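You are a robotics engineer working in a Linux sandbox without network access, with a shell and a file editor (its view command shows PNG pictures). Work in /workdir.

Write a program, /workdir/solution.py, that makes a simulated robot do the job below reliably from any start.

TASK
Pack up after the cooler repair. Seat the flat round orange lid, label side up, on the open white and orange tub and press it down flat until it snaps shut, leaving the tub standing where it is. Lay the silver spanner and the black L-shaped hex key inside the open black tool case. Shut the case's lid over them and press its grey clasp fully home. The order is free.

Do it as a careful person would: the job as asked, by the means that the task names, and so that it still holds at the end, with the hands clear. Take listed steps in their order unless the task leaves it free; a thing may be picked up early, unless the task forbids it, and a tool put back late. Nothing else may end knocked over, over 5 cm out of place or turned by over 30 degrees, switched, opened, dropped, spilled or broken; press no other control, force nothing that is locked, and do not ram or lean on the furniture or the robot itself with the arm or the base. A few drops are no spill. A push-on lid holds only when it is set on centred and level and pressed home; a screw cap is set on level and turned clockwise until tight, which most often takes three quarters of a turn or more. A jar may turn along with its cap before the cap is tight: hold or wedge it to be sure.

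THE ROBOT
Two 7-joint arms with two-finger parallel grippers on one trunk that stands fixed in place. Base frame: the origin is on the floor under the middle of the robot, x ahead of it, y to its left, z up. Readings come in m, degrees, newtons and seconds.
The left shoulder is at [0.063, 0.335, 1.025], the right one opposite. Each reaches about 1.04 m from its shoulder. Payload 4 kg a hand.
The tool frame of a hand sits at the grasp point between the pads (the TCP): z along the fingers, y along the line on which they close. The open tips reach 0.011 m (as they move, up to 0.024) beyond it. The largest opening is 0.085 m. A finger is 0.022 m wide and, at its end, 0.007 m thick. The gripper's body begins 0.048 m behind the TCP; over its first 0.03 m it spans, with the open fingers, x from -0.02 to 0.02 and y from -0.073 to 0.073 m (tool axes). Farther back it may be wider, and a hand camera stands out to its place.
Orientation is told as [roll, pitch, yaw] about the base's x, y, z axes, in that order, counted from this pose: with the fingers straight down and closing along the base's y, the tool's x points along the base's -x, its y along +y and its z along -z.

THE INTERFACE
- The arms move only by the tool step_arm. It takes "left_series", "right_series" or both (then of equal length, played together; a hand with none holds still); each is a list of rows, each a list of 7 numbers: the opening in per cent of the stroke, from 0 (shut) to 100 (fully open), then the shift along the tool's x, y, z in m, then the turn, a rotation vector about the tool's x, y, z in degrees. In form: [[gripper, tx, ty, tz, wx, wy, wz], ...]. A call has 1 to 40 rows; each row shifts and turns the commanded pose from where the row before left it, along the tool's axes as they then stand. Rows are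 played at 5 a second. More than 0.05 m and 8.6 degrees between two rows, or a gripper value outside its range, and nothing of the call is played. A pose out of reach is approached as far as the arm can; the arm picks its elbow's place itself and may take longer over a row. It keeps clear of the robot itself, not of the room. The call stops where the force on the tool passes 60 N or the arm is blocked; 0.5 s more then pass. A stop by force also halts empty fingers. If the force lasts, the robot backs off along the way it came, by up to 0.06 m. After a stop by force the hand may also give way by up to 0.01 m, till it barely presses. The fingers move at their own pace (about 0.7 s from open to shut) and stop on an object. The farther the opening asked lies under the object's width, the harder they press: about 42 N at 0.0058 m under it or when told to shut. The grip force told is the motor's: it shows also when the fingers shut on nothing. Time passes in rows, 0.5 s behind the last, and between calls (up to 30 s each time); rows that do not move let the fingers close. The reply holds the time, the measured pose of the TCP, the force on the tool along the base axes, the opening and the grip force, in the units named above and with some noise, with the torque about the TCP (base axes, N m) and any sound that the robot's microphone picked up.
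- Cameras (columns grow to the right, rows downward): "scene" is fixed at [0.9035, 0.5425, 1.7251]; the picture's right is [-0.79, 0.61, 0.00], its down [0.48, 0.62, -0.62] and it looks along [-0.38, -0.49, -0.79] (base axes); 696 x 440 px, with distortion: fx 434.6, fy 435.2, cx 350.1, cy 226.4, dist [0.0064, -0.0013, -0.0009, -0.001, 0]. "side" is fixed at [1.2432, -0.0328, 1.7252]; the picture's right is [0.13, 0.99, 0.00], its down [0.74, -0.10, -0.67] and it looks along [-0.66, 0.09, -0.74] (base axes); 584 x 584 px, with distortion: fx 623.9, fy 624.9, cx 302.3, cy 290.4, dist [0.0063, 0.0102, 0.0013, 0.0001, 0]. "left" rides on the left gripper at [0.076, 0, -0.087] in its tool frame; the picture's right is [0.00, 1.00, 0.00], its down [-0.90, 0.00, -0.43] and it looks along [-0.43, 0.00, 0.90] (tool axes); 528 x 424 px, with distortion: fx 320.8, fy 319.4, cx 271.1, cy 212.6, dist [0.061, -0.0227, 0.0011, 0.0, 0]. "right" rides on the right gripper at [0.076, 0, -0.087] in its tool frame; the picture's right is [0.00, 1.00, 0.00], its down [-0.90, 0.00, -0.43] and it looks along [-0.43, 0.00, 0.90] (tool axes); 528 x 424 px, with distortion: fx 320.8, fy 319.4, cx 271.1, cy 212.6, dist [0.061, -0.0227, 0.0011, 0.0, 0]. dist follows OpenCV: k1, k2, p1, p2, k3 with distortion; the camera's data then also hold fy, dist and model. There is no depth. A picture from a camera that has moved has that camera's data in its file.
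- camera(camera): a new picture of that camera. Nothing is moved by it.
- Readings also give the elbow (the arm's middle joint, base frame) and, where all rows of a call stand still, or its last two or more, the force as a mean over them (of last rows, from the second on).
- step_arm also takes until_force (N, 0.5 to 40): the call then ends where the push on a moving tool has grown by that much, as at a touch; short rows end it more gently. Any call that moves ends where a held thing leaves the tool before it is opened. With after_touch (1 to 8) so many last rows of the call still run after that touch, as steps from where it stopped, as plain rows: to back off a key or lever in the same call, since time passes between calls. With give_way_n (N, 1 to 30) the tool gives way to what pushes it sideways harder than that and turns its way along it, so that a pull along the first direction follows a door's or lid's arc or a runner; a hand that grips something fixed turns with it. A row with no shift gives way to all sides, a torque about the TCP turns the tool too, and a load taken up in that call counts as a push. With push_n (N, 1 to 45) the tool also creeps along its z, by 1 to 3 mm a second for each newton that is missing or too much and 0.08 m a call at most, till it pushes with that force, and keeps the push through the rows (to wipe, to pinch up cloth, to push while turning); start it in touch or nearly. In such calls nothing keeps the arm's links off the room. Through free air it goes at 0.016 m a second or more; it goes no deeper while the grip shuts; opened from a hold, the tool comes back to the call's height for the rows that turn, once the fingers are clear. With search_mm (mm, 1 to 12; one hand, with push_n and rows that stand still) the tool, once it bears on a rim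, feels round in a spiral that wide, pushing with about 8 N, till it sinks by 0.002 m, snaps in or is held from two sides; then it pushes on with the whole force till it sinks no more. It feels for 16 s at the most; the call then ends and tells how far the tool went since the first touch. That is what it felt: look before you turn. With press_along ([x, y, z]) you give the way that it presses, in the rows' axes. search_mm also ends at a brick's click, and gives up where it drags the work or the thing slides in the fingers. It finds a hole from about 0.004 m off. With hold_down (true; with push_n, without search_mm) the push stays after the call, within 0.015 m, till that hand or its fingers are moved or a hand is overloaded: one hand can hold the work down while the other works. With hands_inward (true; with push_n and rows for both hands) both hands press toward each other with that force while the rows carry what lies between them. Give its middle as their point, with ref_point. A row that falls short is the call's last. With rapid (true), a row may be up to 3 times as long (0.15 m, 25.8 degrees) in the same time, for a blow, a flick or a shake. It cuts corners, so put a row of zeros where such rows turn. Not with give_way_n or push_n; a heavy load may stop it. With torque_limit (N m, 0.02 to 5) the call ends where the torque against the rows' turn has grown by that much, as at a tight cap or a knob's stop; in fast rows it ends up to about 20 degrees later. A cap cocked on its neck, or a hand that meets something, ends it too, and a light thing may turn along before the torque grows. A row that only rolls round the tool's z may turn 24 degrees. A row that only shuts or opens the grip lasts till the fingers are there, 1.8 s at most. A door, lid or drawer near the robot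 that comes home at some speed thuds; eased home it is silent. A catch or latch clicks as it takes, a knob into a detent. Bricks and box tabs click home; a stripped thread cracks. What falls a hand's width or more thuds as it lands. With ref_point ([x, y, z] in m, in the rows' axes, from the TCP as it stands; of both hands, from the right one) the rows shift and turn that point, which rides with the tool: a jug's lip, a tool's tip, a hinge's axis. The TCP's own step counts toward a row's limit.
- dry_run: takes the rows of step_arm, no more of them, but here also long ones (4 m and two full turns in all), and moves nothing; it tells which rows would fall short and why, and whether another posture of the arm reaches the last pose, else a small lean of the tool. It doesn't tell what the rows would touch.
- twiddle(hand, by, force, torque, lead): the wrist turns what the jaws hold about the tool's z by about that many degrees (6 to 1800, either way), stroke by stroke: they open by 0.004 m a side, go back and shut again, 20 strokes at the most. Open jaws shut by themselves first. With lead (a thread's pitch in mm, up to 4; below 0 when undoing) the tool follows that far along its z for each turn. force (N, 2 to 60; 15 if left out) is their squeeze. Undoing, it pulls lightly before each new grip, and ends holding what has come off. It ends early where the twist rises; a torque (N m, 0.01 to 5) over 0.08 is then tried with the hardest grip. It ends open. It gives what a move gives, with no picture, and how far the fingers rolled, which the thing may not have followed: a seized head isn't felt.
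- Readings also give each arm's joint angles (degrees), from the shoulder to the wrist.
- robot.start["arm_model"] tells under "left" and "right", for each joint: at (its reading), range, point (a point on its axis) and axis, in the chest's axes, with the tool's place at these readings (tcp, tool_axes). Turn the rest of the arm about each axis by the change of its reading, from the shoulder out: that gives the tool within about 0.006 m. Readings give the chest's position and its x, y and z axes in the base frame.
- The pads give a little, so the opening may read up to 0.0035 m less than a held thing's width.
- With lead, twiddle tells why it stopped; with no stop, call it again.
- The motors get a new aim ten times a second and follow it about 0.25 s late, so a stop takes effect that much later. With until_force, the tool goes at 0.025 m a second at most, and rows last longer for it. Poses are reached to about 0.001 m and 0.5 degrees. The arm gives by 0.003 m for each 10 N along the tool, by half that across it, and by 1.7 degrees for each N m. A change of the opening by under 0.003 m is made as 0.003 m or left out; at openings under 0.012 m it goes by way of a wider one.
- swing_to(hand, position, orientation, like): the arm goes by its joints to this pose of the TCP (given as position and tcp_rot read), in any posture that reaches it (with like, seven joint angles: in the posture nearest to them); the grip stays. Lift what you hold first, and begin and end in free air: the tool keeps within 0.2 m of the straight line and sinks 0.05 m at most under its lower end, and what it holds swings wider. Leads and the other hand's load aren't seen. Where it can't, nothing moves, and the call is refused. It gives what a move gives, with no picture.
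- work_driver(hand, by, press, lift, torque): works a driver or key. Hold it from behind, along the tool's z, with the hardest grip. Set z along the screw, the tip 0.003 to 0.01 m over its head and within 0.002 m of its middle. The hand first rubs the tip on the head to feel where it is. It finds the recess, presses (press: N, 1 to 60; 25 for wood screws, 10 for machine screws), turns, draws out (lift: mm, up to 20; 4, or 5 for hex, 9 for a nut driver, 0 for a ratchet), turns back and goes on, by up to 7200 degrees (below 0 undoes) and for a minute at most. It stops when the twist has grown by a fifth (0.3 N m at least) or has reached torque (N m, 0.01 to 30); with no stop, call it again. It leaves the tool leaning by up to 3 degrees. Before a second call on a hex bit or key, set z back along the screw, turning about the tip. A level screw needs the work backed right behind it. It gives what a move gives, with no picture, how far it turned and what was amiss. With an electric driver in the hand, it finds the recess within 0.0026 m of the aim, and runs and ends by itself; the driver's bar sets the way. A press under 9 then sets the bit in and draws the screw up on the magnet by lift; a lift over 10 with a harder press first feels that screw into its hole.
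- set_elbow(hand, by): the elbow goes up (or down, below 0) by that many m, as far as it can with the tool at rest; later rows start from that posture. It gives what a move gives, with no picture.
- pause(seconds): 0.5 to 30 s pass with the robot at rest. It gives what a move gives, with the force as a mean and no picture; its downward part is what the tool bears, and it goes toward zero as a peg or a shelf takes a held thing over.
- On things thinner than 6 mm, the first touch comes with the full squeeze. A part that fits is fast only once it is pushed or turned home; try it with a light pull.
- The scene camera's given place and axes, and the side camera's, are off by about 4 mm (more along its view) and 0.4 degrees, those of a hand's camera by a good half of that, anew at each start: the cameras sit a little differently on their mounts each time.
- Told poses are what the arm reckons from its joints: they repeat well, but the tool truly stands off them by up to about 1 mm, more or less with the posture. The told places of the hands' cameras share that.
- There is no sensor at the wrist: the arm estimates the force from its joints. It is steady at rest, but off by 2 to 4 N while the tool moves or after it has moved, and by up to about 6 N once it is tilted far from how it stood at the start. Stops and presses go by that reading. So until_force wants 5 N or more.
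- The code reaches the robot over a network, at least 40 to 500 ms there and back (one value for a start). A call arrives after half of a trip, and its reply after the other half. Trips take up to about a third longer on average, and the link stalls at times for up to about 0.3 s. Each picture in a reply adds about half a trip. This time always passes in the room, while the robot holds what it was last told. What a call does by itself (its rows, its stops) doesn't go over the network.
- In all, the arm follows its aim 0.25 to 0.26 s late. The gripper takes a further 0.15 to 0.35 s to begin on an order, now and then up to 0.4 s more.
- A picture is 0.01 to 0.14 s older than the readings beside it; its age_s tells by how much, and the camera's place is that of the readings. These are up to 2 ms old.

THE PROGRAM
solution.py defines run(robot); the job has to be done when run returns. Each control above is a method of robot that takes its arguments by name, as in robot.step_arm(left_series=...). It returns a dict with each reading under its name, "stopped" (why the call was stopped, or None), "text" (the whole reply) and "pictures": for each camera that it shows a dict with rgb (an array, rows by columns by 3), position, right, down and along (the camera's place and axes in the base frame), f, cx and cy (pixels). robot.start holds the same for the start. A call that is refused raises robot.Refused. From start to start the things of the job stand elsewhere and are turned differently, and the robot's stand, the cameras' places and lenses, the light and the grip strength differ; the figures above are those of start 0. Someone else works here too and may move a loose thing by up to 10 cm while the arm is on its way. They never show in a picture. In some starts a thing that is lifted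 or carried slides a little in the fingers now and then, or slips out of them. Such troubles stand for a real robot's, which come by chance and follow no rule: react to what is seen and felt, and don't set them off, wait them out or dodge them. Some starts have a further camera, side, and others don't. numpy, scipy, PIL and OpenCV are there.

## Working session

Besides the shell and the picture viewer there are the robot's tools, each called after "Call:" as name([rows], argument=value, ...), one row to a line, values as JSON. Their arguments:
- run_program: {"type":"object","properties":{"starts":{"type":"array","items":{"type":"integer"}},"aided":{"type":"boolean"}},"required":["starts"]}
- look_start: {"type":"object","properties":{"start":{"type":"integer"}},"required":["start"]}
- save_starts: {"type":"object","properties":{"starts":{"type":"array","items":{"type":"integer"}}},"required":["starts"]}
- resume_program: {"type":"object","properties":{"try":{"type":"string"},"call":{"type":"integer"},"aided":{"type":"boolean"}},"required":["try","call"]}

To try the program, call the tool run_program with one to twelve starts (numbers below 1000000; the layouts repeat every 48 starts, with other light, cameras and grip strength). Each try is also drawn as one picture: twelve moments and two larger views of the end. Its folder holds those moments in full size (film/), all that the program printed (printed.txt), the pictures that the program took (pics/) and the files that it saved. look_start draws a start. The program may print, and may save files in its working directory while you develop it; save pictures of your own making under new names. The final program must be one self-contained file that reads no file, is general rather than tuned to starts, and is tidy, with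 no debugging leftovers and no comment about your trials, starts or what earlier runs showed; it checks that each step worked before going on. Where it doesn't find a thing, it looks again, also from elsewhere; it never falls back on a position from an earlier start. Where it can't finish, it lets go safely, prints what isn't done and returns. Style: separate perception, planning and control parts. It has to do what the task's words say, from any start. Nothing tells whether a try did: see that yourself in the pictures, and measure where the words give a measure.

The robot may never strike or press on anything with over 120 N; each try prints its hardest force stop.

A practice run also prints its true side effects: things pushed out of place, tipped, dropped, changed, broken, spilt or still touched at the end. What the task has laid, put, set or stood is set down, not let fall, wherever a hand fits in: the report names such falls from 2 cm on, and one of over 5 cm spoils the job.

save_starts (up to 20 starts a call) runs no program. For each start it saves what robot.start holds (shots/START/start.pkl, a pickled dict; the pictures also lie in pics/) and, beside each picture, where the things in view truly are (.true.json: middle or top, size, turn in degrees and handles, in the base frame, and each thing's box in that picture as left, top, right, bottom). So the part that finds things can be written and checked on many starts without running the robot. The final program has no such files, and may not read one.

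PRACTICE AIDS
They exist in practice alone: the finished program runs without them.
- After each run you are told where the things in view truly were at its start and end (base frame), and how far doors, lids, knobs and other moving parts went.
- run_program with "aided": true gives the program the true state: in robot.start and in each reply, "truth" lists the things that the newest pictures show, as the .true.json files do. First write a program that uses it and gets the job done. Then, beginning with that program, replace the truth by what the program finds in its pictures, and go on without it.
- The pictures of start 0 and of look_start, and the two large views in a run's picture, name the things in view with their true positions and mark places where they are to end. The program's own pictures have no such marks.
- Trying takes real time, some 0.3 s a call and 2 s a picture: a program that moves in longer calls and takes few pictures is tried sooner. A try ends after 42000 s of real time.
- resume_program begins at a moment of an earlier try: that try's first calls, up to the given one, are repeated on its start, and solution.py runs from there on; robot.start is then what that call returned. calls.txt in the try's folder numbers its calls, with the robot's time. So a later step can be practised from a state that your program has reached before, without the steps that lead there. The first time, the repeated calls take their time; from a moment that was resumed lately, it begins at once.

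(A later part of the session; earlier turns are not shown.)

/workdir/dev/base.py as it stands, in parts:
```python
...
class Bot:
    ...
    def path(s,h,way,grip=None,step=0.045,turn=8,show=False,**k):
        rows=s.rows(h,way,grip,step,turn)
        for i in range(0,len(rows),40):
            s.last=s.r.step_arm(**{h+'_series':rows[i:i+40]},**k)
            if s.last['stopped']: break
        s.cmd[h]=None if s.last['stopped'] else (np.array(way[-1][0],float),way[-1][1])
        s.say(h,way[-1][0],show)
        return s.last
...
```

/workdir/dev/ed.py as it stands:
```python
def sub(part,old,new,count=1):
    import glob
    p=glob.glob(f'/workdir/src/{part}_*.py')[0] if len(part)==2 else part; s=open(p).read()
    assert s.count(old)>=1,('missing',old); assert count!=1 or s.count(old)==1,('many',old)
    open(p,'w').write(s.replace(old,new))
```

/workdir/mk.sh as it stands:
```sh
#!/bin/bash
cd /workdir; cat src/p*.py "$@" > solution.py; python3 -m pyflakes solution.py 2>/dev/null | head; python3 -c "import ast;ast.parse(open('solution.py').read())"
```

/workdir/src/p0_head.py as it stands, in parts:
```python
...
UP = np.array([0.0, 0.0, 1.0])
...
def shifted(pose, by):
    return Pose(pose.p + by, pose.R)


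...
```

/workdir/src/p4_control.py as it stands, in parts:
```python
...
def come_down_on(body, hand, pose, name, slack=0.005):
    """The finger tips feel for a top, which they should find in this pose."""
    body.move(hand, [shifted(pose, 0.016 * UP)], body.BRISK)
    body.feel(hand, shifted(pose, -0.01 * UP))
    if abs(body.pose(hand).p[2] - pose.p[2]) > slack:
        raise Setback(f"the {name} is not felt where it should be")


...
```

```bash
cd /workdir && head -30 runs/029_start9/printed.txt | cut -c1-220; grep -n "has_left" runs/029_start9/trace.txt | awk '{print $3,$4,$5}' | tr '\n' ';'; echo; grep -n "free_tool\|SETBACK" runs/029_start9/trace.txt | cut -c1-330 | head -70
```

```text
DROP spanner 0.02 90 [(array([0.018, 0.145, 0.024]), 83, 18)]
stray [((array([0.023, 0.177, 0.   ]), -104, np.float64(0.76)), np.float64(0.61)), ((array([0.014, 0.095, 0.   ]), -90, np.float64(0.67)), np.float64(0.31))]
stray [((array([0.014, 0.157, 0.   ]), -105, np.float64(0.63)), np.float64(0.59)), ((array([0.006, 0.114, 0.   ]), -89, np.float64(0.54)), np.float64(0.53))]
stray [((array([0.013, 0.151, 0.   ]), -106, np.float64(0.59)), np.float64(0.54)), ((array([0.006, 0.115, 0.   ]), -90, np.float64(0.54)), np.float64(0.53))]
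stray [((array([0.016, 0.148, 0.   ]), -93, np.float64(0.59)), np.float64(0.59)), ((array([0.01 , 0.119, 0.   ]), -88, np.float64(0.54)), np.float64(0.52))]
  -> False
DROP spanner -0.025 70 [(array([0.017, 0.09 , 0.021]), 69, 10)]
stray [(None, 0.0), ((array([0.015, 0.089, 0.   ]), -112, np.float64(0.72)), np.float64(0.71))]
stray [(None, 0.0), ((array([0.013, 0.006, 0.   ]), -110, np.float64(1.0)), np.float64(0.98))]
in case: spanner False [0.001 0.    0.   ]
  -> True
DROP spanner 0.006 0 [(array([0.016, 0.118, 0.019]), 1, 8)]
stray [(None, 0.0), ((array([0.013, 0.111, 0.   ]), -175, np.float64(0.53)), np.float64(0.46))]
setback: no way to reach the spanner
stray [(None, 0.0), ((array([0.02 , 0.114, 0.   ]), -174, np.float64(0.28)), np.float64(0.27))]
setback: the spanner is not seen
setback: no way to reach the spanner
stray [(None, 0.0), ((array([0.079, 0.115, 0.   ]), -177, np.float64(0.33)), np.float64(0.3))]
setback: no way to reach the spanner
stray [(None, 0.0), ((array([-0.025,  0.115,  0.   ]), 173, np.float64(0.46)), np.float64(0.36))]
setback: no way to reach the spanner
stray [(None, 0.0), ((array([0.047, 0.111, 0.   ]), 177, np.float64(0.67)), np.float64(0.55))]
setback: no way to reach the spanner
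stray [(None, 0.0), ((array([0.08 , 0.113, 0.   ]), -177, np.float64(0.46)), np.float64(0.43))]
setback: no way to reach the spanner
  -> False
DROP hex key 0.02 90 [(array([0.039, 0.149, 0.021]), 65, 156)]
stray [((array([0.037, 0.157, 0.   ]), 57, np.float64(0.67)), np.float64(0.58)), ((array([0.017, 0.103, 0.   ]), -12, np.float64(1.0)), np.float64(0.34))]
in case: hex key False [-0.003 -0.001  0.   ]
  -> True
6 scene case_has_left<track_case<carry_tool;7 side case_has_left<track_case<carry_tool;8 scene case_has_left<track_case<carry_tool;9 side case_has_left<track_case<carry_tool;0 275 709;0 766 788;12 scene case_has_left<stow_tool<<lambda>;13 side case_has_left<stow_tool<<lambda>;0 269 269;0 786 786;17 scene case_has_left<stow_tool<<lambda>;18 side case_has_left<stow_tool<<lambda>;0 712 712;0 789 789;22 scene case_has_left<stow_tool<<lambda>;23 side case_has_left<stow_tool<<lambda>;0 705 705;0 792 792;27 scene case_has_left<stow_tool<<lambda>;28 side case_has_left<stow_tool<<lambda>;0 715 715;0 776 776;32 scene case_has_left<stow_tool<<lambda>;33 side case_has_left<stow_tool<<lambda>;13 721 721;61 723 723;36 scene case_has_left<stow_tool<<lambda>;37 side case_has_left<stow_tool<<lambda>;0 817 817;0 860 860;40 scene case_has_left<stow_tool<<lambda>;41 side case_has_left<stow_tool<<lambda>;0 829 829;0 899 899;45 scene case_has_left<track_case<carry_tool;46 side case_has_left<track_case<carry_tool;0 304 824;0 897 897;47 scene case_has_left<track_case<carry_tool;48 side case_has_left<track_case<carry_tool;0 283 302;1 852 917;51 scene case_has_left<stow_tool<<lambda>;52 side case_has_left<stow_tool<<lambda>;0 500 500;0 838 838;56 scene case_has_left<stow_tool<<lambda>;57 side case_has_left<stow_tool<<lambda>;4 828 828;7 924 924;60 scene case_has_left<track_case<carry_tool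;61 side case_has_left<track_case<carry_tool;0 688 826;0 692 879;62 scene case_has_left<track_case<carry_tool;63 side case_has_left<track_case<carry_tool;0 683 684;0 685 697;64 scene case_has_left<check_stowed<stow_tool;65 side case_has_left<check_stowed<stow_tool;0 681 692;0 692 697;70 scene case_has_left<track_case<carry_tool;71 side case_has_left<track_case<carry_tool;31 684 752;21 670 861;72 scene case_has_left<track_case<carry_tool;73 side case_has_left<track_case<carry_tool;0 366 660;0 718 721;76 scene case_has_left<stow_tool<<lambda>;77 side case_has_left<stow_tool<<lambda>;0 417 417;0 917 917;81 scene case_has_left<stow_tool<<lambda>;82 side case_has_left<stow_tool<<lambda>;0 831 831;0 925 925;93 scene case_has_left<stow_tool<<lambda>;94 side case_has_left<stow_tool<<lambda>;0 829 829;0 928 928;97 scene case_has_left<stow_tool<<lambda>;98 side case_has_left<stow_tool<<lambda>;0 825 825;0 930 930;102 scene case_has_left<stow_tool<<lambda>;103 side case_has_left<stow_tool<<lambda>;0 822 822;0 924 924;107 scene case_has_left<stow_tool<<lambda>;108 side case_has_left<stow_tool<<lambda>;0 830 830;0 917 917;112 scene case_has_left<stow_tool<<lambda>;113 side case_has_left<stow_tool<<lambda>;0 834 834;0 914 914;118 scene case_has_left<track_case<carry_tool;119 side case_has_left<track_case<carry_tool;0 813 813;0 930 930;120 scene case_has_left<track_case<carry_tool;121 side case_has_left<track_case<carry_tool;0 362 810;0 929 929;124 scene case_has_left<stow_tool<<lambda>;125 side case_has_left<stow_tool<<lambda>;0 371 371;0 924 924;129 scene case_has_left<stow_tool<<lambda>;130 side case_has_left<stow_tool<<lambda>;2 828 828;0 929 929;132 scene case_has_left<track_case<carry_tool;133 side case_has_left<track_case<carry_tool;0 326 828;0 931 931;134 scene case_has_left<track_case<carry_tool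;135 side case_has_left<track_case<carry_tool;0 307 316;0 771 944;136 scene case_has_left<check_stowed<stow_tool;137 side case_has_left<check_stowed<stow_tool;0 582 617;0 756 756;142 scene case_has_left<track_case<carry_tool;143 side case_has_left<track_case<carry_tool;1 548 695;14 790 899;144 scene case_has_left<track_case<carry_tool;145 side case_has_left<track_case<carry_tool;0 407 603;0 797 797;148 scene case_has_left<stow_tool<<lambda>;149 side case_has_left<stow_tool<<lambda>;0 445 445;0 899 899;153 scene case_has_left<stow_tool<<lambda>;154 side case_has_left<stow_tool<<lambda>;43 835 835;158 scene case_has_left<stow_tool<<lambda>;159 side case_has_left<stow_tool<<lambda>;78 736 736;170 scene case_has_left<stow_tool<<lambda>;171 side case_has_left<stow_tool<<lambda>;0 767 767;0 1121 1121;175 scene case_has_left<stow_tool<<lambda>;176 side case_has_left<stow_tool<<lambda>;45 746 746;180 scene case_has_left<stow_tool<<lambda>;181 side case_has_left<stow_tool<<lambda>;39 699 699;192 scene case_has_left<stow_tool<<lambda>;193 side case_has_left<stow_tool<<lambda>;0 690 690;0 864 864;
67:34 78 grip<free_tool<bring_within_reach r [0.6267, -0.1933, 1.0299] F [-0.2, -0.4, -0.8] w 0.0   
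68:35 80 move<come_down_on<free_tool r [0.6267, -0.1938, 0.9268] F [-1.3, -1.0, -0.2] w 0.0   
69:36 82 feel<come_down_on<free_tool r [0.6266, -0.1938, 0.904] F [-0.3, -0.2, 0.8] w 0.0 stopped in row 9 (right hand): the force on the tool changed by as muc  
70:37 86 free_tool<bring_within_reach<stow_tool r [0.6432, -0.2763, 0.904] F [-1.9, 5.1, 9.9] w 0.0   
71:38 88 move<free_tool<bring_within_reach r [0.642, -0.2878, 1.003] F [-0.2, 0.2, -0.8] w 0.0   
72:39 89 move<free_tool<bring_within_reach r [0.6428, -0.2823, 1.0109] F [-0.9, -0.4, -0.9] w 0.0   
92:50 110 grip<free_tool<bring_within_reach r [0.6182, -0.1758, 1.0305] F [-1.0, -1.0, -2.3] w 0.0   
93:51 112 move<come_down_on<free_tool r [0.6182, -0.1764, 0.9261] F [0.4, 0.6, -1.0] w 0.0   
94:52 115 feel<come_down_on<free_tool r [0.6183, -0.1762, 0.9041] F [-2.1, -1.1, -0.2] w 0.0 stopped in row 9 (right hand): the force on the tool changed by as muc   | spanner [[0.596 -0.103 0.905] -64.0 18]
95:53 119 free_tool<bring_within_reach<stow_tool r [0.639, -0.2769, 0.9041] F [-2.7, 7.9, 12.0] w 0.0    | spanner [[0.596 -0.103 0.904] -64.0 18] |  case lid [[0.626 0.081 1.01] 92.2]
96:54 121 move<free_tool<bring_within_reach r [0.6369, -0.2914, 1.0015] F [0.6, -0.3, -0.9] w 0.0   
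97:55 122 move<free_tool<bring_within_reach r [0.6378, -0.2844, 1.0113] F [-0.9, 0.4, -0.9] w 0.0   
117:66 144 grip<free_tool<bring_within_reach r [0.6179, -0.1693, 1.0308] F [0.1, -0.4, -0.4] w 0.0   
118:67 145 move<come_down_on<free_tool r [0.6183, -0.1686, 0.9263] F [0.0, 0.9, -0.4] w 0.0   
119:68 148 feel<come_down_on<free_tool r [0.6186, -0.1695, 0.9103] F [-0.6, -0.1, -0.4] w 0.0 stopped in row 9 (right hand): the force on the tool changed by as muc   | spanner [[0.596 -0.104 0.904] -64.0 18]
120:69 152 free_tool<bring_within_reach<stow_tool r [0.6368, -0.2703, 0.9041] F [-1.4, 7.3, 11.1] w 0.0    | spanner [[0.596 -0.106 0.904] -63.0 17]
121:70 154 move<free_tool<bring_within_reach r [0.637, -0.2827, 1.003] F [0.1, -0.3, -1.8] w 0.0   
122:71 156 move<free_tool<bring_within_reach r [0.6366, -0.2771, 1.0115] F [-0.5, 0.9, -1.0] w 0.0   
142:82 178 grip<free_tool<bring_within_reach r [0.6239, -0.1625, 1.03] F [-1.5, -1.2, -1.3] w 0.0   
143:83 180 move<come_down_on<free_tool r [0.624, -0.1636, 0.9262] F [-1.2, 0.3, -2.1] w 0.0   
144:84 182 feel<come_down_on<free_tool r [0.6238, -0.1637, 0.9119] F [-0.8, -0.5, -0.4] w 0.0 stopped in row 8 (right hand): the force on the tool changed by as muc   |  case lid [[0.626 0.081 1.01] 92.3]
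145:85 187 free_tool<bring_within_reach<stow_tool r [0.6435, -0.2638, 0.9041] F [-1.7, 5.8, 10.5] w 0.0    | spanner [[0.607 -0.148 0.897] -64.0 12] |  case lid [[0.646 0.089 1.006] 105.0] | ase clasp [[0.436 -0.041 0.889] 75.0] | case body [[0.524 0.035 0.893] -148.0 0]
146:86 189 move<free_tool<bring_within_reach r [0.642, -0.2774, 1.0031] F [-1.8, -1.0, -1.6] w 0.0   
147:87 190 move<free_tool<bring_within_reach r [0.6427, -0.2704, 1.0112] F [-1.3, -0.7, -1.6] w 0.0   
163:95 206 grip<free_tool<bring_within_reach r [0.629, -0.2109, 1.0315] F [-0.1, -0.5, -1.8] w 0.0   
164:96 208 move<come_down_on<free_tool r [0.6294, -0.2112, 0.9269] F [-0.9, 0.5, -1.4] w 0.0   
165:97 211 feel<come_down_on<free_tool r [0.6297, -0.2112, 0.9103] F [-1.1, -0.1, 0.0] w 0.0 stopped in row 9 (right hand): the force on the tool changed by as muc  
166:98 214 free_tool<bring_within_reach<stow_tool r [0.6425, -0.2727, 0.9041] F [-0.9, 7.9, 11.5] w 0.0    | spanner [[0.606 -0.148 0.897] -63.0 12] | case body [[0.524 0.034 0.893] -148.0 0]
167:99 216 move<free_tool<bring_within_reach r [0.6417, -0.2864, 1.0021] F [-0.1, 0.3, -2.5] w 0.0   
168:100 217 move<free_tool<bring_within_reach r [0.6419, -0.2798, 1.0115] F [-0.5, 0.4, -1.0] w 0.0   
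184:108 232 grip<free_tool<bring_within_reach r [0.6299, -0.2124, 1.0311] F [-0.5, -0.8, -1.2] w 0.0   
185:109 234 move<come_down_on<free_tool r [0.6304, -0.2122, 0.9277] F [-0.5, -0.2, -1.7] w 0.0   
186:110 236 feel<come_down_on<free_tool r [0.6302, -0.2129, 0.9099] F [-0.7, -1.2, -0.4] w 0.0 stopped in row 9 (right hand): the force on the tool changed by as muc  
187:111 239 free_tool<bring_within_reach<stow_tool r [0.6429, -0.2729, 0.9041] F [-1.8, 7.6, 11.1] w 0.0    | spanner [[0.606 -0.149 0.897] -62.0 12] | ase clasp [[0.437 -0.042 0.889] 75.0]
188:112 242 move<free_tool<bring_within_reach r [0.6422, -0.2886, 1.0028] F [-0.3, -0.3, -1.2] w 0.0   
189:113 243 move<free_tool<bring_within_reach r [0.6416, -0.2817, 1.0111] F [-0.9, -0.6, -2.2] w 0.0   
205:121 260 grip<free_tool<bring_within_reach r [0.6305, -0.2147, 1.0306] F [-0.2, 0.3, -1.7] w 0.0   
206:122 262 move<come_down_on<free_tool r [0.6308, -0.2148, 0.927] F [-1.0, -0.9, -0.1] w 0.0   
207:123 264 feel<come_down_on<free_tool r [0.6312, -0.2152, 0.9097] F [-0.9, -0.3, -0.2] w 0.0 stopped in row 9 (right hand): the force on the tool changed by as muc  
208:124 267 free_tool<bring_within_reach<stow_tool r [0.6435, -0.276, 0.9042] F [-1.3, 8.1, 11.6] w 0.0    | spanner [[0.606 -0.149 0.897] -61.0 12]
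209:125 269 move<free_tool<bring_within_reach r [0.6436, -0.2906, 1.0028] F [-0.5, -1.5, -0.8] w 0.0   
210:126 270 move<free_tool<bring_within_reach r [0.6437, -0.2834, 1.0112] F [-0.9, -0.7, -0.6] w 0.0   
264:158 327 grip<free_tool<bring_within_reach l [0.559, -0.0021, 1.0349] F [-0.7, 1.6, 0.6] w 0.0   
265:159 328 move<come_down_on<free_tool l [0.559, -0.0017, 0.9313] F [-0.4, 1.6, 0.6] w 0.0   
266:160 331 feel<come_down_on<free_tool l [0.5601, -0.0021, 0.9177] F [0.5, 1.1, 1.8] w 0.0 stopped in row 8 (left hand): the force on the tool changed by as much   | spanner [[0.57 -0.064 0.901] -79.0 11]
267:161 335 free_tool<bring_within_reach<stow_tool l [0.5173, 0.073, 0.915] F [1.8, -1.7, 10.2] w 0.0    | spanner [[0.528 0.011 0.888] -79.0 0]
268:162 336 move<free_tool<bring_within_reach l [0.5125, 0.0778, 1.0064] F [0.7, 1.5, -0.2] w 0.0    | spanner [[0.527 0.011 0.887] -79.0 1]
269:163 338 move<free_tool<bring_within_reach l [0.5154, 0.0754, 1.0159] F [-0.1, 1.2, -1.2] w 0.0   
371:      SETBACK 0 no way to reach the spanner
389:      SETBACK 1 the spanner is not seen
423:      SETBACK 2 no way to reach the spanner
439:      SETBACK 3 no way to reach the spanner
455:      SETBACK 4 no way to reach the spanner
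471:      SETBACK 5 no way to reach the spanner
487:      SETBACK 6 no way to reach the spanner
534:305 567 grip<free_tool<bring_within_reach r [0.5834, -0.1648, 1.0285] F [-0.7, -0.4, -0.4] w 0.0   
535:306 569 move<come_down_on<free_tool r [0.5835, -0.1643, 0.9247] F [-0.3, -0.2, -0.4] w 0.0   
536:307 571 feel<come_down_on<free_tool r [0.584, -0.1651, 0.9098] F [-1.9, -1.6, 0.9] w 0.0 stopped in row 8 (right hand): the force on the tool changed by as muc   | hex key [[0.586 -0.123 0.899] -85.0 158]
537:308 574 free_tool<bring_within_reach<stow_tool r [0.5962, -0.2265, 0.9042] F [-2.8, 7.5, 12.2] w 0.0    | hex key [[0.602 -0.126 0.882] -105.0 180]
538:309 576 move<free_tool<bring_within_reach r [0.5955, -0.2408, 1.0009] F [-0.5, -0.3, -1.3] w 0.0   
539:310 577 move<free_tool<bring_within_reach r [0.5963, -0.2338, 1.0092] F [-0.9, -1.0, -1.1] w 0.0   
629:366 672 grip<free_tool<bring_within_reach l [0.5676, -0.0502, 1.0307] F [-1.2, 0.9, 0.0] w 0.0   
630:367 674 move<come_down_on<free_tool l [0.5869, -0.065, 0.929] F [-0.9, 1.3, -0.2] w 0.0   
631:368 675 move<come_down_on<free_tool l [0.5866, -0.0651, 0.9321] F [0.4, 1.4, -0.2] w 0.0   
632:369 676 feel<come_down_on<free_tool l [0.5871, -0.0651, 0.9258] F [-0.7, 0.6, 1.9] w 0.0 stopped in row 5 (left hand): the force on the tool changed by as much   | spanner [[0.596 -0.085 0.898] -146.0 9] | hex key [[0.591 -0.069 0.886] -73.0 63]
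633:370 679 free_tool<bring_within_reach<stow_tool l [0.6235, -0.0034, 0.9089] F [-2.0, 0.8, 11.6] w 0.0    | spanner [[0.622 -0.056 0.898] -139.0 9] | tool case [-138.0] | hex key [[0.617 -0.039 0.886] -67.0 70] |  case lid [[0.661 0.13 1.006] 105.0] | ase clasp [[0.476 -0.034 0.889] 75.0] | case body [[0.55 0.056 0.893] -138.0
634:371 681 move<free_tool<bring_within_reach l [0.6038, 0.0088, 1.0044] F [-0.5, 0.0, -1.1] w 0.0   
635:372 682 move<free_tool<bring_within_reach l [0.6057, 0.0079, 1.0123] F [-0.3, 2.0, -0.5] w 0.0   
653:383 707 grip<free_tool<bring_within_reach l [0.5948, -0.0204, 1.0316] F [-1.1, 1.0, -0.2] w 0.0   
654:384 709 move<come_down_on<free_tool l [0.616, -0.0341, 0.9302] F [-0.9, 0.9, 0.9] w 0.0   
```

View /workdir/runs/029_start9/film.png

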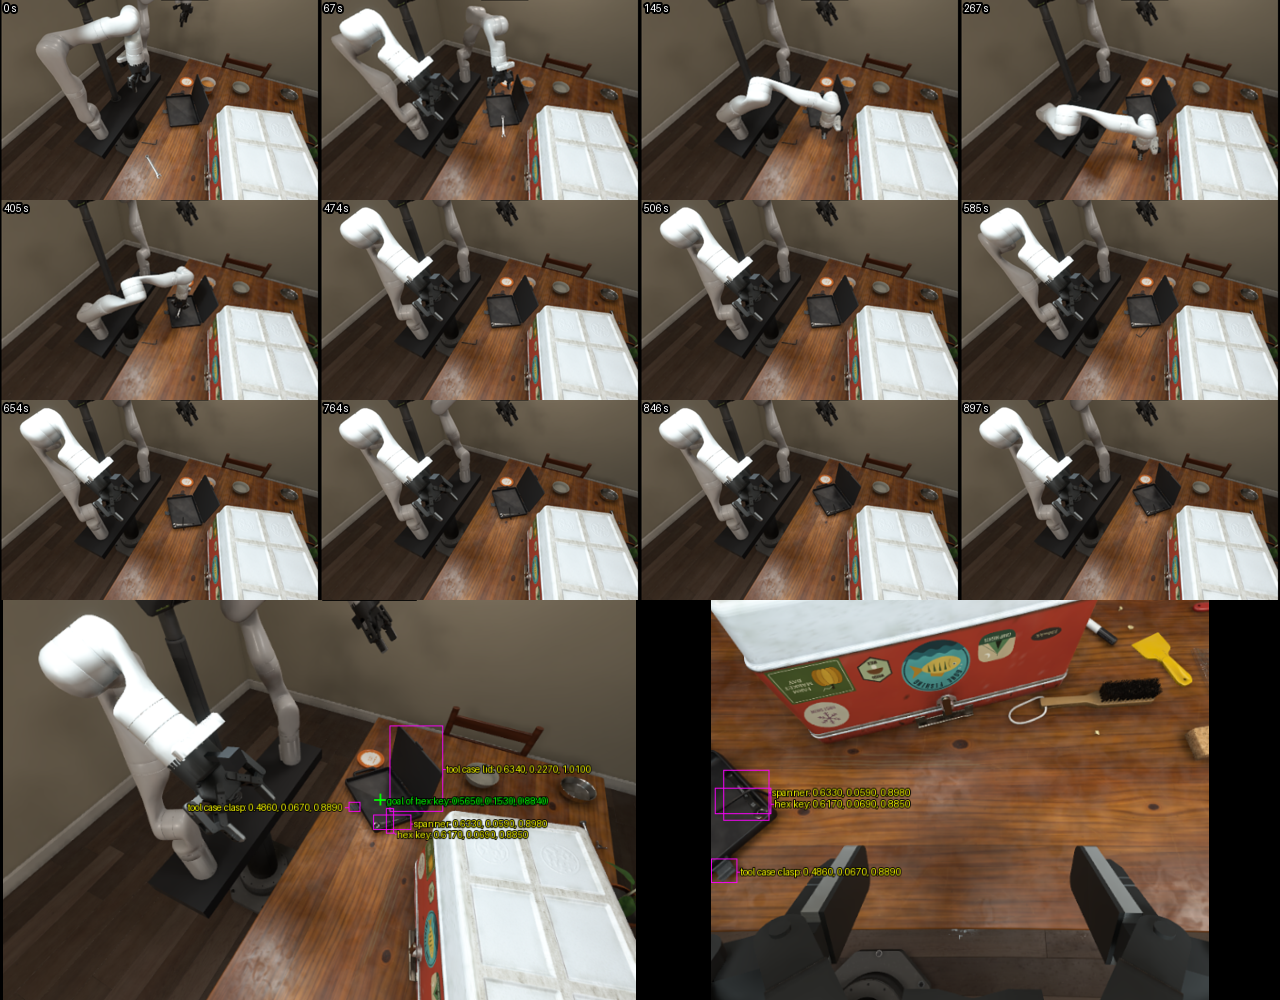

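```bash
cd /workdir && cat > tmp/e9.py <<'EOF'
import sys; sys.path.insert(0,'dev')
from ed import sub
sub('p4','''    come_down_on(body, hand, down, tool.kind.name, 0.015)
''','''    come_down_on(body, hand, shifted(down, 0.006 * UP), tool.kind.name, 0.009)
    station.scene.case_handled = True
''')
EOF
python3 tmp/e9.py; ./mk.sh dev/trace.py; cat dev/sum.py
```

```text
import sys,glob,re
for d in sorted(glob.glob(f'/workdir/runs/{sys.argv[1]}_start*'),key=lambda d:int(d.split('start')[1])):
    T=open(d+'/trace.txt').read().splitlines(); print('==',d.split('/')[-1],[l.split('find_mount')[1].strip()[:-5] for l in T if 'find_mount' in l][:2])
    for i,l in enumerate(T):
        if re.search(r"heard: (click|snap)|blocked|left the tool",l): print('  ',re.sub(r'<\w+','',l.split('|')[0])[:150])
```

Call:
run_program(starts=[3,4,5,6,7,10], aided=true)

```text
start 3: the program ran to its end; ended at 566 s after 392 calls; force stops 0; side effects: none; picture: runs/030_start3/film.png
truly, at the start (base frame, m): hand cleaner tub middle [0.75, 0.282, 0.925], turned 104.0 degrees; spanner middle [0.771, -0.16, 0.883], turned 15.0 degrees; tool case top [0.592, 0.042, 0.884], turned 80.0 degrees; hex key middle [0.626, -0.305, 0.882], turned 28.0 degrees; tool case lid middle [0.574, -0.063, 1.01], turned to 92.1 degrees (shut 0.0, open 105.0); tool case clasp middle [0.612, 0.158, 0.889], turned to 75.0 degrees (shut 0.0, open 75.0); tool case middle [0.61, 0.042, 0.893], turned 80.0 degrees; lid middle [0.57, 0.32, 0.885], turned -90.0 degrees
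truly, at the end (base frame, m): hand cleaner tub middle [0.75, 0.282, 0.925], turned 104.0 degrees; tool case top [0.594, 0.041, 0.884], turned 80.0 degrees; tool case lid middle [0.594, 0.041, 0.91], turned to -0.0 degrees (shut 0.0, open 105.0); tool case clasp middle [0.613, 0.149, 0.905], turned to 0.0 degrees (shut 0.0, open 75.0)
truly, parts that move: tool case lid turns from 0 (shut) to 105 (open) degrees: 92.1 at the start, -0 to 92.2 on the way, -0 at the end; tool case clasp turns from 0 (shut) to 75 (open) degrees: 75 at the start, -0 to 75 on the way, 0 at the end; cooler latch turns from 0 (shut) to 90 (open) degrees: -0 at the start, -0 to -0 on the way, -0 at the end; plain end carrying handle turns from 0 (shut) to 168 (open) degrees: -0 at the start, -0 to -0 on the way, -0 at the end; cooler lid turns from 0 (shut) to 100 (open) degrees: -0 at the start, -0 to -0 on the way, -0 at the end
setback: the spanner is not in the fingers
in case: spanner False [0.016 0.007 0.   ]
in case: hex key False [0.001 0.003 0.   ]
clasp force 25
setback: the right hand was stopped: stopped in row 5 (right hand): the held thing left the tool; the commanded pose is now the measured one
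setback: the lid is not seen
setback: no way to slide the lid
setback: the lid is not seen
setback: no way to slide the lid
setback: the lid is not seen
setback: no way to slide the lid
setback: the lid is not seen
setback: no way to slide the lid
setback: the lid is not seen
setback: no way to slide the lid
setback: the lid is not seen
setback: no way to slide the lid
setback: the lid is not seen
not done: the lid is not snapped onto the tub

start 4: the program crashed; ended at 388 s after 235 calls; force stops 0; side effects: filler/cap is still touched; picture: runs/030_start4/film.png
truly, at the start (base frame, m): hand cleaner tub middle [0.808, 0.218, 0.925], turned 70.0 degrees; spanner middle [0.726, -0.235, 0.883], turned 163.0 degrees; tool case top [0.543, 0.046, 0.884], turned -23.0 degrees; hex key middle [0.72, -0.43, 0.882], turned 49.0 degrees; tool case lid middle [0.424, 0.096, 1.006], turned to 105.0 degrees (shut 0.0, open 105.0); tool case clasp middle [0.651, 0.0, 0.889], turned to 75.0 degrees (shut 0.0, open 75.0); lid middle [0.52, 0.32, 0.885], turned -90.0 degrees; tool case middle [0.539, 0.028, 0.893], turned -23.0 degrees
truly, at the end (base frame, m): hand cleaner tub middle [0.808, 0.218, 0.925], turned 70.0 degrees; spanner middle [0.492, 0.066, 0.887], turned -133.0 degrees; tool case top [0.552, 0.033, 0.884], turned -30.0 degrees; hex key middle [0.483, 0.097, 0.886], turned 42.0 degrees; tool case lid middle [0.553, 0.033, 0.91], turned to -0.0 degrees (shut 0.0, open 105.0); tool case clasp middle [0.648, -0.022, 0.905], turned to 0.0 degrees (shut 0.0, open 75.0); lid middle [0.709, 0.318, 1.044], turned -90.0 degrees; stoneware bowl middle [0.93, 0.41, 0.903], turned -90.0 degrees; tool case middle [0.546, 0.016, 0.893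], turned -30.0 degrees; plain end carrying handle middle [0.951, 0.003, 0.942], turned to -0.0 degrees (shut 0.0, open 168.0)
truly, parts that move: tool case lid turns from 0 (shut) to 105 (open) degrees: 105 at the start, -0 to 105 on the way, -0 at the end; tool case clasp turns from 0 (shut) to 75 (open) degrees: 75 at the start, -0 to 75 on the way, 0 at the end; cooler latch turns from 0 (shut) to 90 (open) degrees: -0 at the start, -0 to -0 on the way, -0 at the end; plain end carrying handle turns from 0 (shut) to 168 (open) degrees: -0 at the start, -0 to -0 on the way, -0 at the end; cooler lid turns from 0 (shut) to 100 (open) degrees: -0 at the start, -0 to -0 on the way, -0 at the end
in case: spanner False [ 0.005 -0.002  0.   ]
in case: hex key False [-0.004 -0.001  0.   ]
setback: the shut case is not felt where it should be
setback: the shut case is not felt where it should be
clasp force 38
solution.py:1640: RuntimeWarning: invalid value encountered in sqrt
  short = np.sqrt((TUB_RADIUS + 0.005) ** 2 - aside ** 2) - (in_hand[2] - tip)
Traceback (most recent call last):
  File "solution.py", line 2464, in run
    if carry_out(station, step.action):
       ~~~~~~~~~^^^^^^^^^^^^^^^^^^^^^^
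  File "solution.py", line 2442, in carry_out
    if step(station):
       ~~~~^^^^^^^^^
  File "solution.py", line 2422, in seal_tub
    lay_lid(station)
    ~~~~~~~^^^^^^^^^
  File "solution.py", line 2372, in lay_lid
    tub, (clear, before, pushed, away) = lower_lid(station, hand, in_hand)
                                         ~~~~~~~~~^^^^^^^^^^^^^^^^^^^^^^^^
  File "solution.py", line 2343, in lower_lid
    body.move(hand, lid_place_poses(tub, in_hand, R)[1:2], body.SLOW)
    ~~~~~~~~~^^^^^^^^^^^^^^^^^^^^^^^^^^^^^^^^^^^^^^^^^^^^^^^^^^^^^^^^
  File "solution.py", line 1801, in move
    if not self.follow(hand, poses, pace):
           ~~~~~~~~~~~^^^^^^^^^^^^^^^^^^^
  File "solution.py", line 1796, in follow
    return self.play(hand, traced([self.aims[hand], *poses], pace, min(8.0, 300 * pace)), **how)
                           ~~~~~~^^^^^^^^^^^^^^^^^^^^^^^^^^^^^^^^^^^^^^^^^^^^^^^^^^^^^^^
  File "solution.py", line 105, in traced
    return poses[:1] + [x for a, b in zip(poses, poses[1:]) for x in between(a, b, step, step_turn)]
                                                                     ~~~~~~~^^^^^^^^^^^^^^^^^^^^^^^
  File "solution.py", line 97, in between
    n = int(max(np.linalg.norm(b.p - a.p) / step, np.linalg.norm(spin) / step_turn)) + 1
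        ~~~^^^^^^^^^^^^^^^^^^^^^^^^^^^^^^^^^^^^^^^^^^^^^^^^^^^^^^^^^^^^^^^^^^^^^^^^^
ValueError: cannot convert float NaN to integer

start 5: the program ran to its end; ended at 361 s after 218 calls; force stops 0; side effects: none; picture: runs/030_start5/film.png
truly, at the start (base frame, m): hand cleaner tub middle [0.696, 0.323, 0.925], turned 56.0 degrees; spanner middle [0.658, -0.431, 0.883], turned -75.0 degrees; tool case top [0.624, -0.092, 0.884], turned 95.0 degrees; hex key middle [0.607, -0.273, 0.882], turned -120.0 degrees; tool case lid middle [0.634, -0.198, 1.01], turned to 92.1 degrees (shut 0.0, open 105.0); tool case clasp middle [0.613, 0.025, 0.889], turned to 75.0 degrees (shut 0.0, open 75.0)
truly, at the end (base frame, m): hand cleaner tub middle [0.697, 0.323, 0.925], turned 56.0 degrees; spanner middle [0.629, -0.077, 0.887], turned 0.0 degrees; tool case top [0.63, -0.094, 0.884], turned 95.0 degrees; hex key middle [0.606, -0.143, 0.886], turned 165.0 degrees; tool case lid middle [0.63, -0.094, 0.91], turned to -0.0 degrees (shut 0.0, open 105.0); tool case clasp middle [0.621, 0.015, 0.905], turned to 0.0 degrees (shut 0.0, open 75.0)
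truly, parts that move: tool case lid turns from 0 (shut) to 105 (open) degrees: 92.1 at the start, -0 to 92.3 on the way, -0 at the end; tool case clasp turns from 0 (shut) to 75 (open) degrees: 75 at the start, -0 to 75 on the way, 0 at the end; cooler latch turns from 0 (shut) to 90 (open) degrees: -0 at the start, -0 to -0 on the way, -0 at the end; cooler lid turns from 0 (shut) to 100 (open) degrees: -0 at the start, -0 to -0 on the way, -0 at the end; plain end carrying handle turns from 0 (shut) to 168 (open) degrees: -0 at the start, -0 to -0 on the way, -0 at the end
in case: spanner False [ 0.001 -0.002  0.   ]
setback: the right hand was stopped: stopped in row 6 (right hand): the held thing left the tool; the commanded pose is now the measured one
in case: hex key False [0.002 0.002 0.   ]
setback: swing_to was refused: it found no way there; nothing moved
clasp force 31
lid off [0.001  0.0006 0.005 ]
pressed 22 ['snap']
done

start 6: the program ran to its end; ended at 1005 s after 633 calls; force stops 0; side effects: none; picture: runs/030_start6/film.png
truly, at the start (base frame, m): hand cleaner tub middle [0.581, 0.433, 0.925], turned 84.0 degrees; spanner middle [0.708, -0.427, 0.883], turned 175.0 degrees; tool case top [0.75, -0.001, 0.884], turned 91.0 degrees; hex key middle [0.554, -0.395, 0.882], turned -161.0 degrees; tool case lid middle [0.751, -0.108, 1.01], turned to 92.1 degrees (shut 0.0, open 105.0); tool case clasp middle [0.748, 0.117, 0.889], turned to 75.0 degrees (shut 0.0, open 75.0); lid middle [0.52, 0.22, 0.885], turned -90.0 degrees
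truly, at the end (base frame, m): hand cleaner tub middle [0.582, 0.434, 0.925], turned 84.0 degrees; spanner middle [0.713, -0.007, 0.887], turned -152.0 degrees; tool case top [0.73, -0.017, 0.884], turned 94.0 degrees; hex key middle [0.692, 0.021, 0.886], turned -173.0 degrees; tool case lid middle [0.73, -0.016, 0.91], turned to -0.0 degrees (shut 0.0, open 105.0); tool case clasp middle [0.722, 0.095, 0.904], turned to 8.6 degrees (shut 0.0, open 75.0); lid middle [0.582, 0.434, 0.968], turned -78.0 degrees
truly, parts that move: tool case lid turns from 0 (shut) to 105 (open) degrees: 92.1 at the start, -0 to 92.1 on the way, -0 at the end; tool case clasp turns from 0 (shut) to 75 (open) degrees: 75 at the start, 5.6 to 75 on the way, 8.6 at the end; cooler latch turns from 0 (shut) to 90 (open) degrees: -0 at the start, -0 to -0 on the way, -0 at the end; cooler lid turns from 0 (shut) to 100 (open) degrees: -0 at the start, -0 to -0 on the way, -0 at the end; plain end carrying handle turns from 0 (shut) to 168 (open) degrees: -0 at the start, -0 to -0 on the way, -0 at the end
in case: spanner False [ 0.    -0.003  0.   ]
in case: hex key False [ 0.003 -0.002  0.   ]
clasp force 45
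setback: the clasp did not click
setback: the case is not seen from close by
clasp force 45
setback: the clasp did not click
setback: the case is not where it was
clasp force 45
setback: the clasp did not click
lid off [-0.0002  0.0002  0.005 ]
pressed 22 ['snap']
clasp force 45
setback: the clasp did not click
setback: the case is not where it was
clasp force 45
setback: the clasp did not click
clasp force 45
setback: the clasp did not click
clasp force 45
setback: the clasp did not click
clasp force 45
setback: the clasp did not click
not done: the case is not shut and clasped

start 7: the program ran to its end; ended at 502 s after 287 calls; force stops 0; side effects: none; picture: runs/030_start7/film.png
truly, at the start (base frame, m): hand cleaner tub middle [0.665, 0.276, 0.925], turned -98.0 degrees; spanner middle [0.789, -0.264, 0.883], turned 117.0 degrees; tool case top [0.671, 0.002, 0.884], turned 155.0 degrees; hex key middle [0.59, -0.281, 0.882], turned 71.0 degrees; tool case lid middle [0.768, -0.043, 1.01], turned to 92.1 degrees (shut 0.0, open 105.0); tool case clasp middle [0.564, 0.051, 0.889], turned to 75.0 degrees (shut 0.0, open 75.0); lid middle [0.52, 0.27, 0.885], turned -90.0 degrees
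truly, at the end (base frame, m): hand cleaner tub middle [0.665, 0.276, 0.925], turned -98.0 degrees; spanner middle [0.66, -0.009, 0.887], turned -140.0 degrees; tool case top [0.679, 0.001, 0.884], turned 157.0 degrees; hex key middle [0.65, 0.047, 0.886], turned 43.0 degrees; tool case lid middle [0.678, 0.001, 0.91], turned to -0.0 degrees (shut 0.0, open 105.0); tool case clasp middle [0.578, 0.044, 0.905], turned to 0.0 degrees (shut 0.0, open 75.0)
truly, parts that move: tool case lid turns from 0 (shut) to 105 (open) degrees: 92.1 at the start, -0 to 92.1 on the way, -0 at the end; tool case clasp turns from 0 (shut) to 75 (open) degrees: 75 at the start, -0 to 75 on the way, 0 at the end; cooler latch turns from 0 (shut) to 90 (open) degrees: -0 at the start, -0 to -0 on the way, -0 at the end; cooler lid turns from 0 (shut) to 100 (open) degrees: -0 at the start, -0 to -0 on the way, -0 at the end; plain end carrying handle turns from 0 (shut) to 168 (open) degrees: -0 at the start, -0 to -0 on the way, -0 at the end
setback: the spanner is not where it was
setback: the spanner is not where it was
in case: spanner False [ 0.004 -0.002  0.   ]
in case: hex key False [0.001 0.004 0.   ]
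clasp force 45
setback: the clasp did not click
clasp force 45
lid off [-0.0015  0.0006  0.005 ]
pressed 28 ['snap']
done

start 10: the program ran to its end; ended at 563 s after 336 calls; force stops 0; side effects: none; picture: runs/030_start10/film.png
truly, at the start (base frame, m): hand cleaner tub middle [0.623, 0.368, 0.925], turned -5.0 degrees; spanner middle [0.609, -0.485, 0.883], turned 45.0 degrees; tool case top [0.729, 0.025, 0.884], turned -4.0 degrees; hex key middle [0.609, -0.349, 0.882], turned -110.0 degrees; tool case lid middle [0.623, 0.031, 1.01], turned to 92.1 degrees (shut 0.0, open 105.0); tool case clasp middle [0.846, 0.018, 0.889], turned to 75.0 degrees (shut 0.0, open 75.0); lid middle [0.52, 0.22, 0.885], turned -90.0 degrees
truly, at the end (base frame, m): hand cleaner tub middle [0.623, 0.368, 0.925], turned -5.0 degrees; spanner middle [0.724, 0.0, 0.887], turned 46.0 degrees; tool case top [0.727, 0.031, 0.884], turned -2.0 degrees; hex key middle [0.767, -0.025, 0.886], turned -138.0 degrees; tool case lid middle [0.727, 0.031, 0.91], turned to -0.0 degrees (shut 0.0, open 105.0); tool case clasp middle [0.837, 0.028, 0.905], turned to 0.0 degrees (shut 0.0, open 75.0); lid middle [0.623, 0.368, 0.968], turned -90.0 degrees
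truly, parts that move: tool case lid turns from 0 (shut) to 105 (open) degrees: 92.1 at the start, -0 to 105 on the way, -0 at the end; tool case clasp turns from 0 (shut) to 75 (open) degrees: 75 at the start, -0 to 75 on the way, 0 at the end; cooler latch turns from 0 (shut) to 90 (open) degrees: -0 at the start, -0 to -0 on the way, -0 at the end; cooler lid turns from 0 (shut) to 100 (open) degrees: -0 at the start, -0 to -0 on the way, -0 at the end; plain end carrying handle turns from 0 (shut) to 168 (open) degrees: -0 at the start, -0 to -0 on the way, -0 at the end
in case: spanner False [ 0.    -0.002  0.   ]
in case: hex key False [-0.001  0.003  0.   ]
setback: the shut case is not felt where it should be
setback: the shut case is not felt where it should be
setback: the shut case is not felt where it should be
setback: the case is not where it was
lid off [-0.0009 -0.0017  0.005 ]
pressed 33 ['snap']
clasp force 19
done
```

```bash
cd /workdir; sed -i 's/print(_n\[0\],.VIEW.,len(_views),camera,_where(),_brief(got\[0\])/print(_n[0],"VIEW",len(_views),camera,_where()[:30],_brief(got[0])/' dev/trace.py; T=runs/030_start3/trace.txt; n=$(grep -n "take_lid" $T | head -1 | cut -d: -f1); sed -n "$((n-3)),$((n+62))p" $T | cut -c1-250
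```

```text
151 314 swing<travel<go r [0.5529, -0.0761, 1.1253] F [2.7, -1.8, -2.3] w 0.0853   
152 316 swing<travel<go r [0.3484, 0.2466, 1.0856] F [1.5, 1.7, 0.0] w 0.0853   
153 318 swing<travel<go r [0.4027, 0.2718, 0.8855] F [2.5, 2.1, 0.9] w 0.0853   
154 320 grip<take_lid<lay_lid r [0.4028, 0.2716, 0.8857] F [2.5, 2.2, 0.9] w 0.0376   
155 324 feel<take_lid<lay_lid r [0.4486, 0.2921, 0.8861] F [1.0, 1.5, 0.3] w 0.0376   
156 326 grip<take_lid<lay_lid r [0.448, 0.2928, 0.8863] F [0.8, 1.4, 0.8] w 0.0092    | lid [[0.512 0.322 0.886] -90.0 1]
157 330 move<take_lid<lay_lid r [0.4977, 0.2924, 0.9809] F [0.3, 2.0, -1.5] w 0.0092    | lid [[0.562 0.322 0.98] -90.0 1]
158 331 move<travel<go r [0.5285, 0.2541, 1.0238] F [1.2, 1.1, 0.1] w 0.0 stopped in row 5 (right hand): the held thing left the tool; the comma   | lid [[0.599 0.357 0.906] 20.0 160]
      SETBACK 1 the right hand was stopped: stopped in row 5 (right hand): the held thing left the tool; the commanded pose is now the measured one
159 334 grip<travel<go r [0.5285, 0.254, 1.0239] F [1.4, 1.1, 0.3] w 0.0853    | lid [[0.589 0.356 0.885] -10.0 180]
160 339 move<travel<go r [0.4402, -0.3795, 1.3483] F [1.4, 0.4, -2.9] w 0.0853   
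      find_mount [-0.1 -1.7 -2.6] 0.42 0.0s
161 VIEW 47 left glance<carry_out 
162 VIEW 48 right glance<carry_out 
      find_case [0.5941 0.0437] 80.4 0 0.9s
      find_lid None 0.1s
      find_tub [0.7492 0.2838 0.969 ] 0.1s
      SETBACK 2 the lid is not seen
      find_mount [-1.1 -1.1  0.6] 0.45 0.0s
163 VIEW 49 left survey<carry_out 
164 VIEW 50 right survey<carry_out 
165 345 move<travel<go l [0.4394, 0.0002, 1.3507] F [-1.6, 0.5, 1.5] w 0.0848   
      find_mount [-1.1 -1.   0.6] 0.63 0.0s
166 VIEW 51 left survey<carry_out 
167 348 move<travel<go l [0.5795, 0.149, 1.3507] F [-0.6, 0.0, -1.2] w 0.0848   
      find_mount [-1.1 -0.8  0.9] 0.71 0.0s
168 VIEW 52 left survey<carry_out 
169 352 move<travel<go l [0.3604, 0.5504, 1.349] F [-3.1, -0.7, 0.6] w 0.0848   
      find_mount [-1.1 -1.8  1.2] 0.41 0.0s
170 VIEW 53 left survey<carry_out 
171 356 move<travel<go l [0.4409, 0.3599, 1.35] F [-0.7, -1.7, 0.1] w 0.0848   
172 359 move<travel<go r [0.5791, -0.1512, 1.3501] F [2.0, 1.2, -2.6] w 0.0853   
173 VIEW 54 right survey<carry_out 
174 364 move<travel<go r [0.3994, -0.6196, 1.3488] F [1.2, 0.3, -0.8] w 0.0853   
175 VIEW 55 right survey<carry_out 
176 367 move<travel<go r [0.4396, -0.3803, 1.3495] F [0.8, 0.4, -0.4] w 0.0853   
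177 VIEW 56 scene survey<carry_out 
178 VIEW 57 side survey<carry_out 
      find_case [0.5921 0.0402] 80.3 0 3.8s
      find_lid [0.7537 0.2738 0.8895] 0.8s
      find_tub [0.7492 0.2831 0.969 ] 0.5s
      find_clutter [<<run_path>.Block object at 0x7f3fe7ae31c0>, <<run_path>.Block object at 0x7f3f 0.1s
      plan_lid_grip right 0.90 {} 2.8s
      plan_lid_slide [0.5102 0.2733 0.8895] 2.8s
      SETBACK 3 no way to slide the lid
      find_mount [-0.3 -1.7 -2.2] 0.43 0.0s
179 VIEW 58 left glance<carry_out 
180 VIEW 59 right glance<carry_out 
      find_case [0.5941 0.0437] 80.4 0 0.9s
      find_lid None 0.1s
      find_tub [0.7493 0.2836 0.969 ] 0.1s
      SETBACK 4 the lid is not seen
      find_mount [-0.3 -1.7 -2.2] 0.43 0.1s
181 VIEW 60 left survey<carry_out 
182 VIEW 61 right survey<carry_out 
183 382 move<travel<go l [0.4398, 0.0011, 1.3514] F [2.3, -0.1, 0.0] w 0.0848   
      find_mount [-1.1 -1.   0.6] 0.64 0.0s
184 VIEW 62 left survey<carry_out 
185 385 move<travel<go l [0.5802, 0.1503, 1.3514] F [-1.4, -0.6, 2.2] w 0.0848   
      find_mount [-1.1 -0.8  0.9] 0.71 0.0s
186 VIEW 63 left survey<carry_out 
187 389 move<travel<go l [0.3612, 0.5503, 1.3487] F [-0.5, 1.4, -1.6] w 0.0848   
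      find_mount [-1.1 -1.6  1. ] 0.40 0.0s
188 VIEW 64 left survey<carry_out 
189 392 move<travel<go l [0.4405, 0.3611, 1.3504] F [-1.0, -1.0, 0.9] w 0.0848   
190 394 move<travel<go r [0.5795, -0.1505, 1.3502] F [2.3, 0.4, -1.9] w 0.0853   
```

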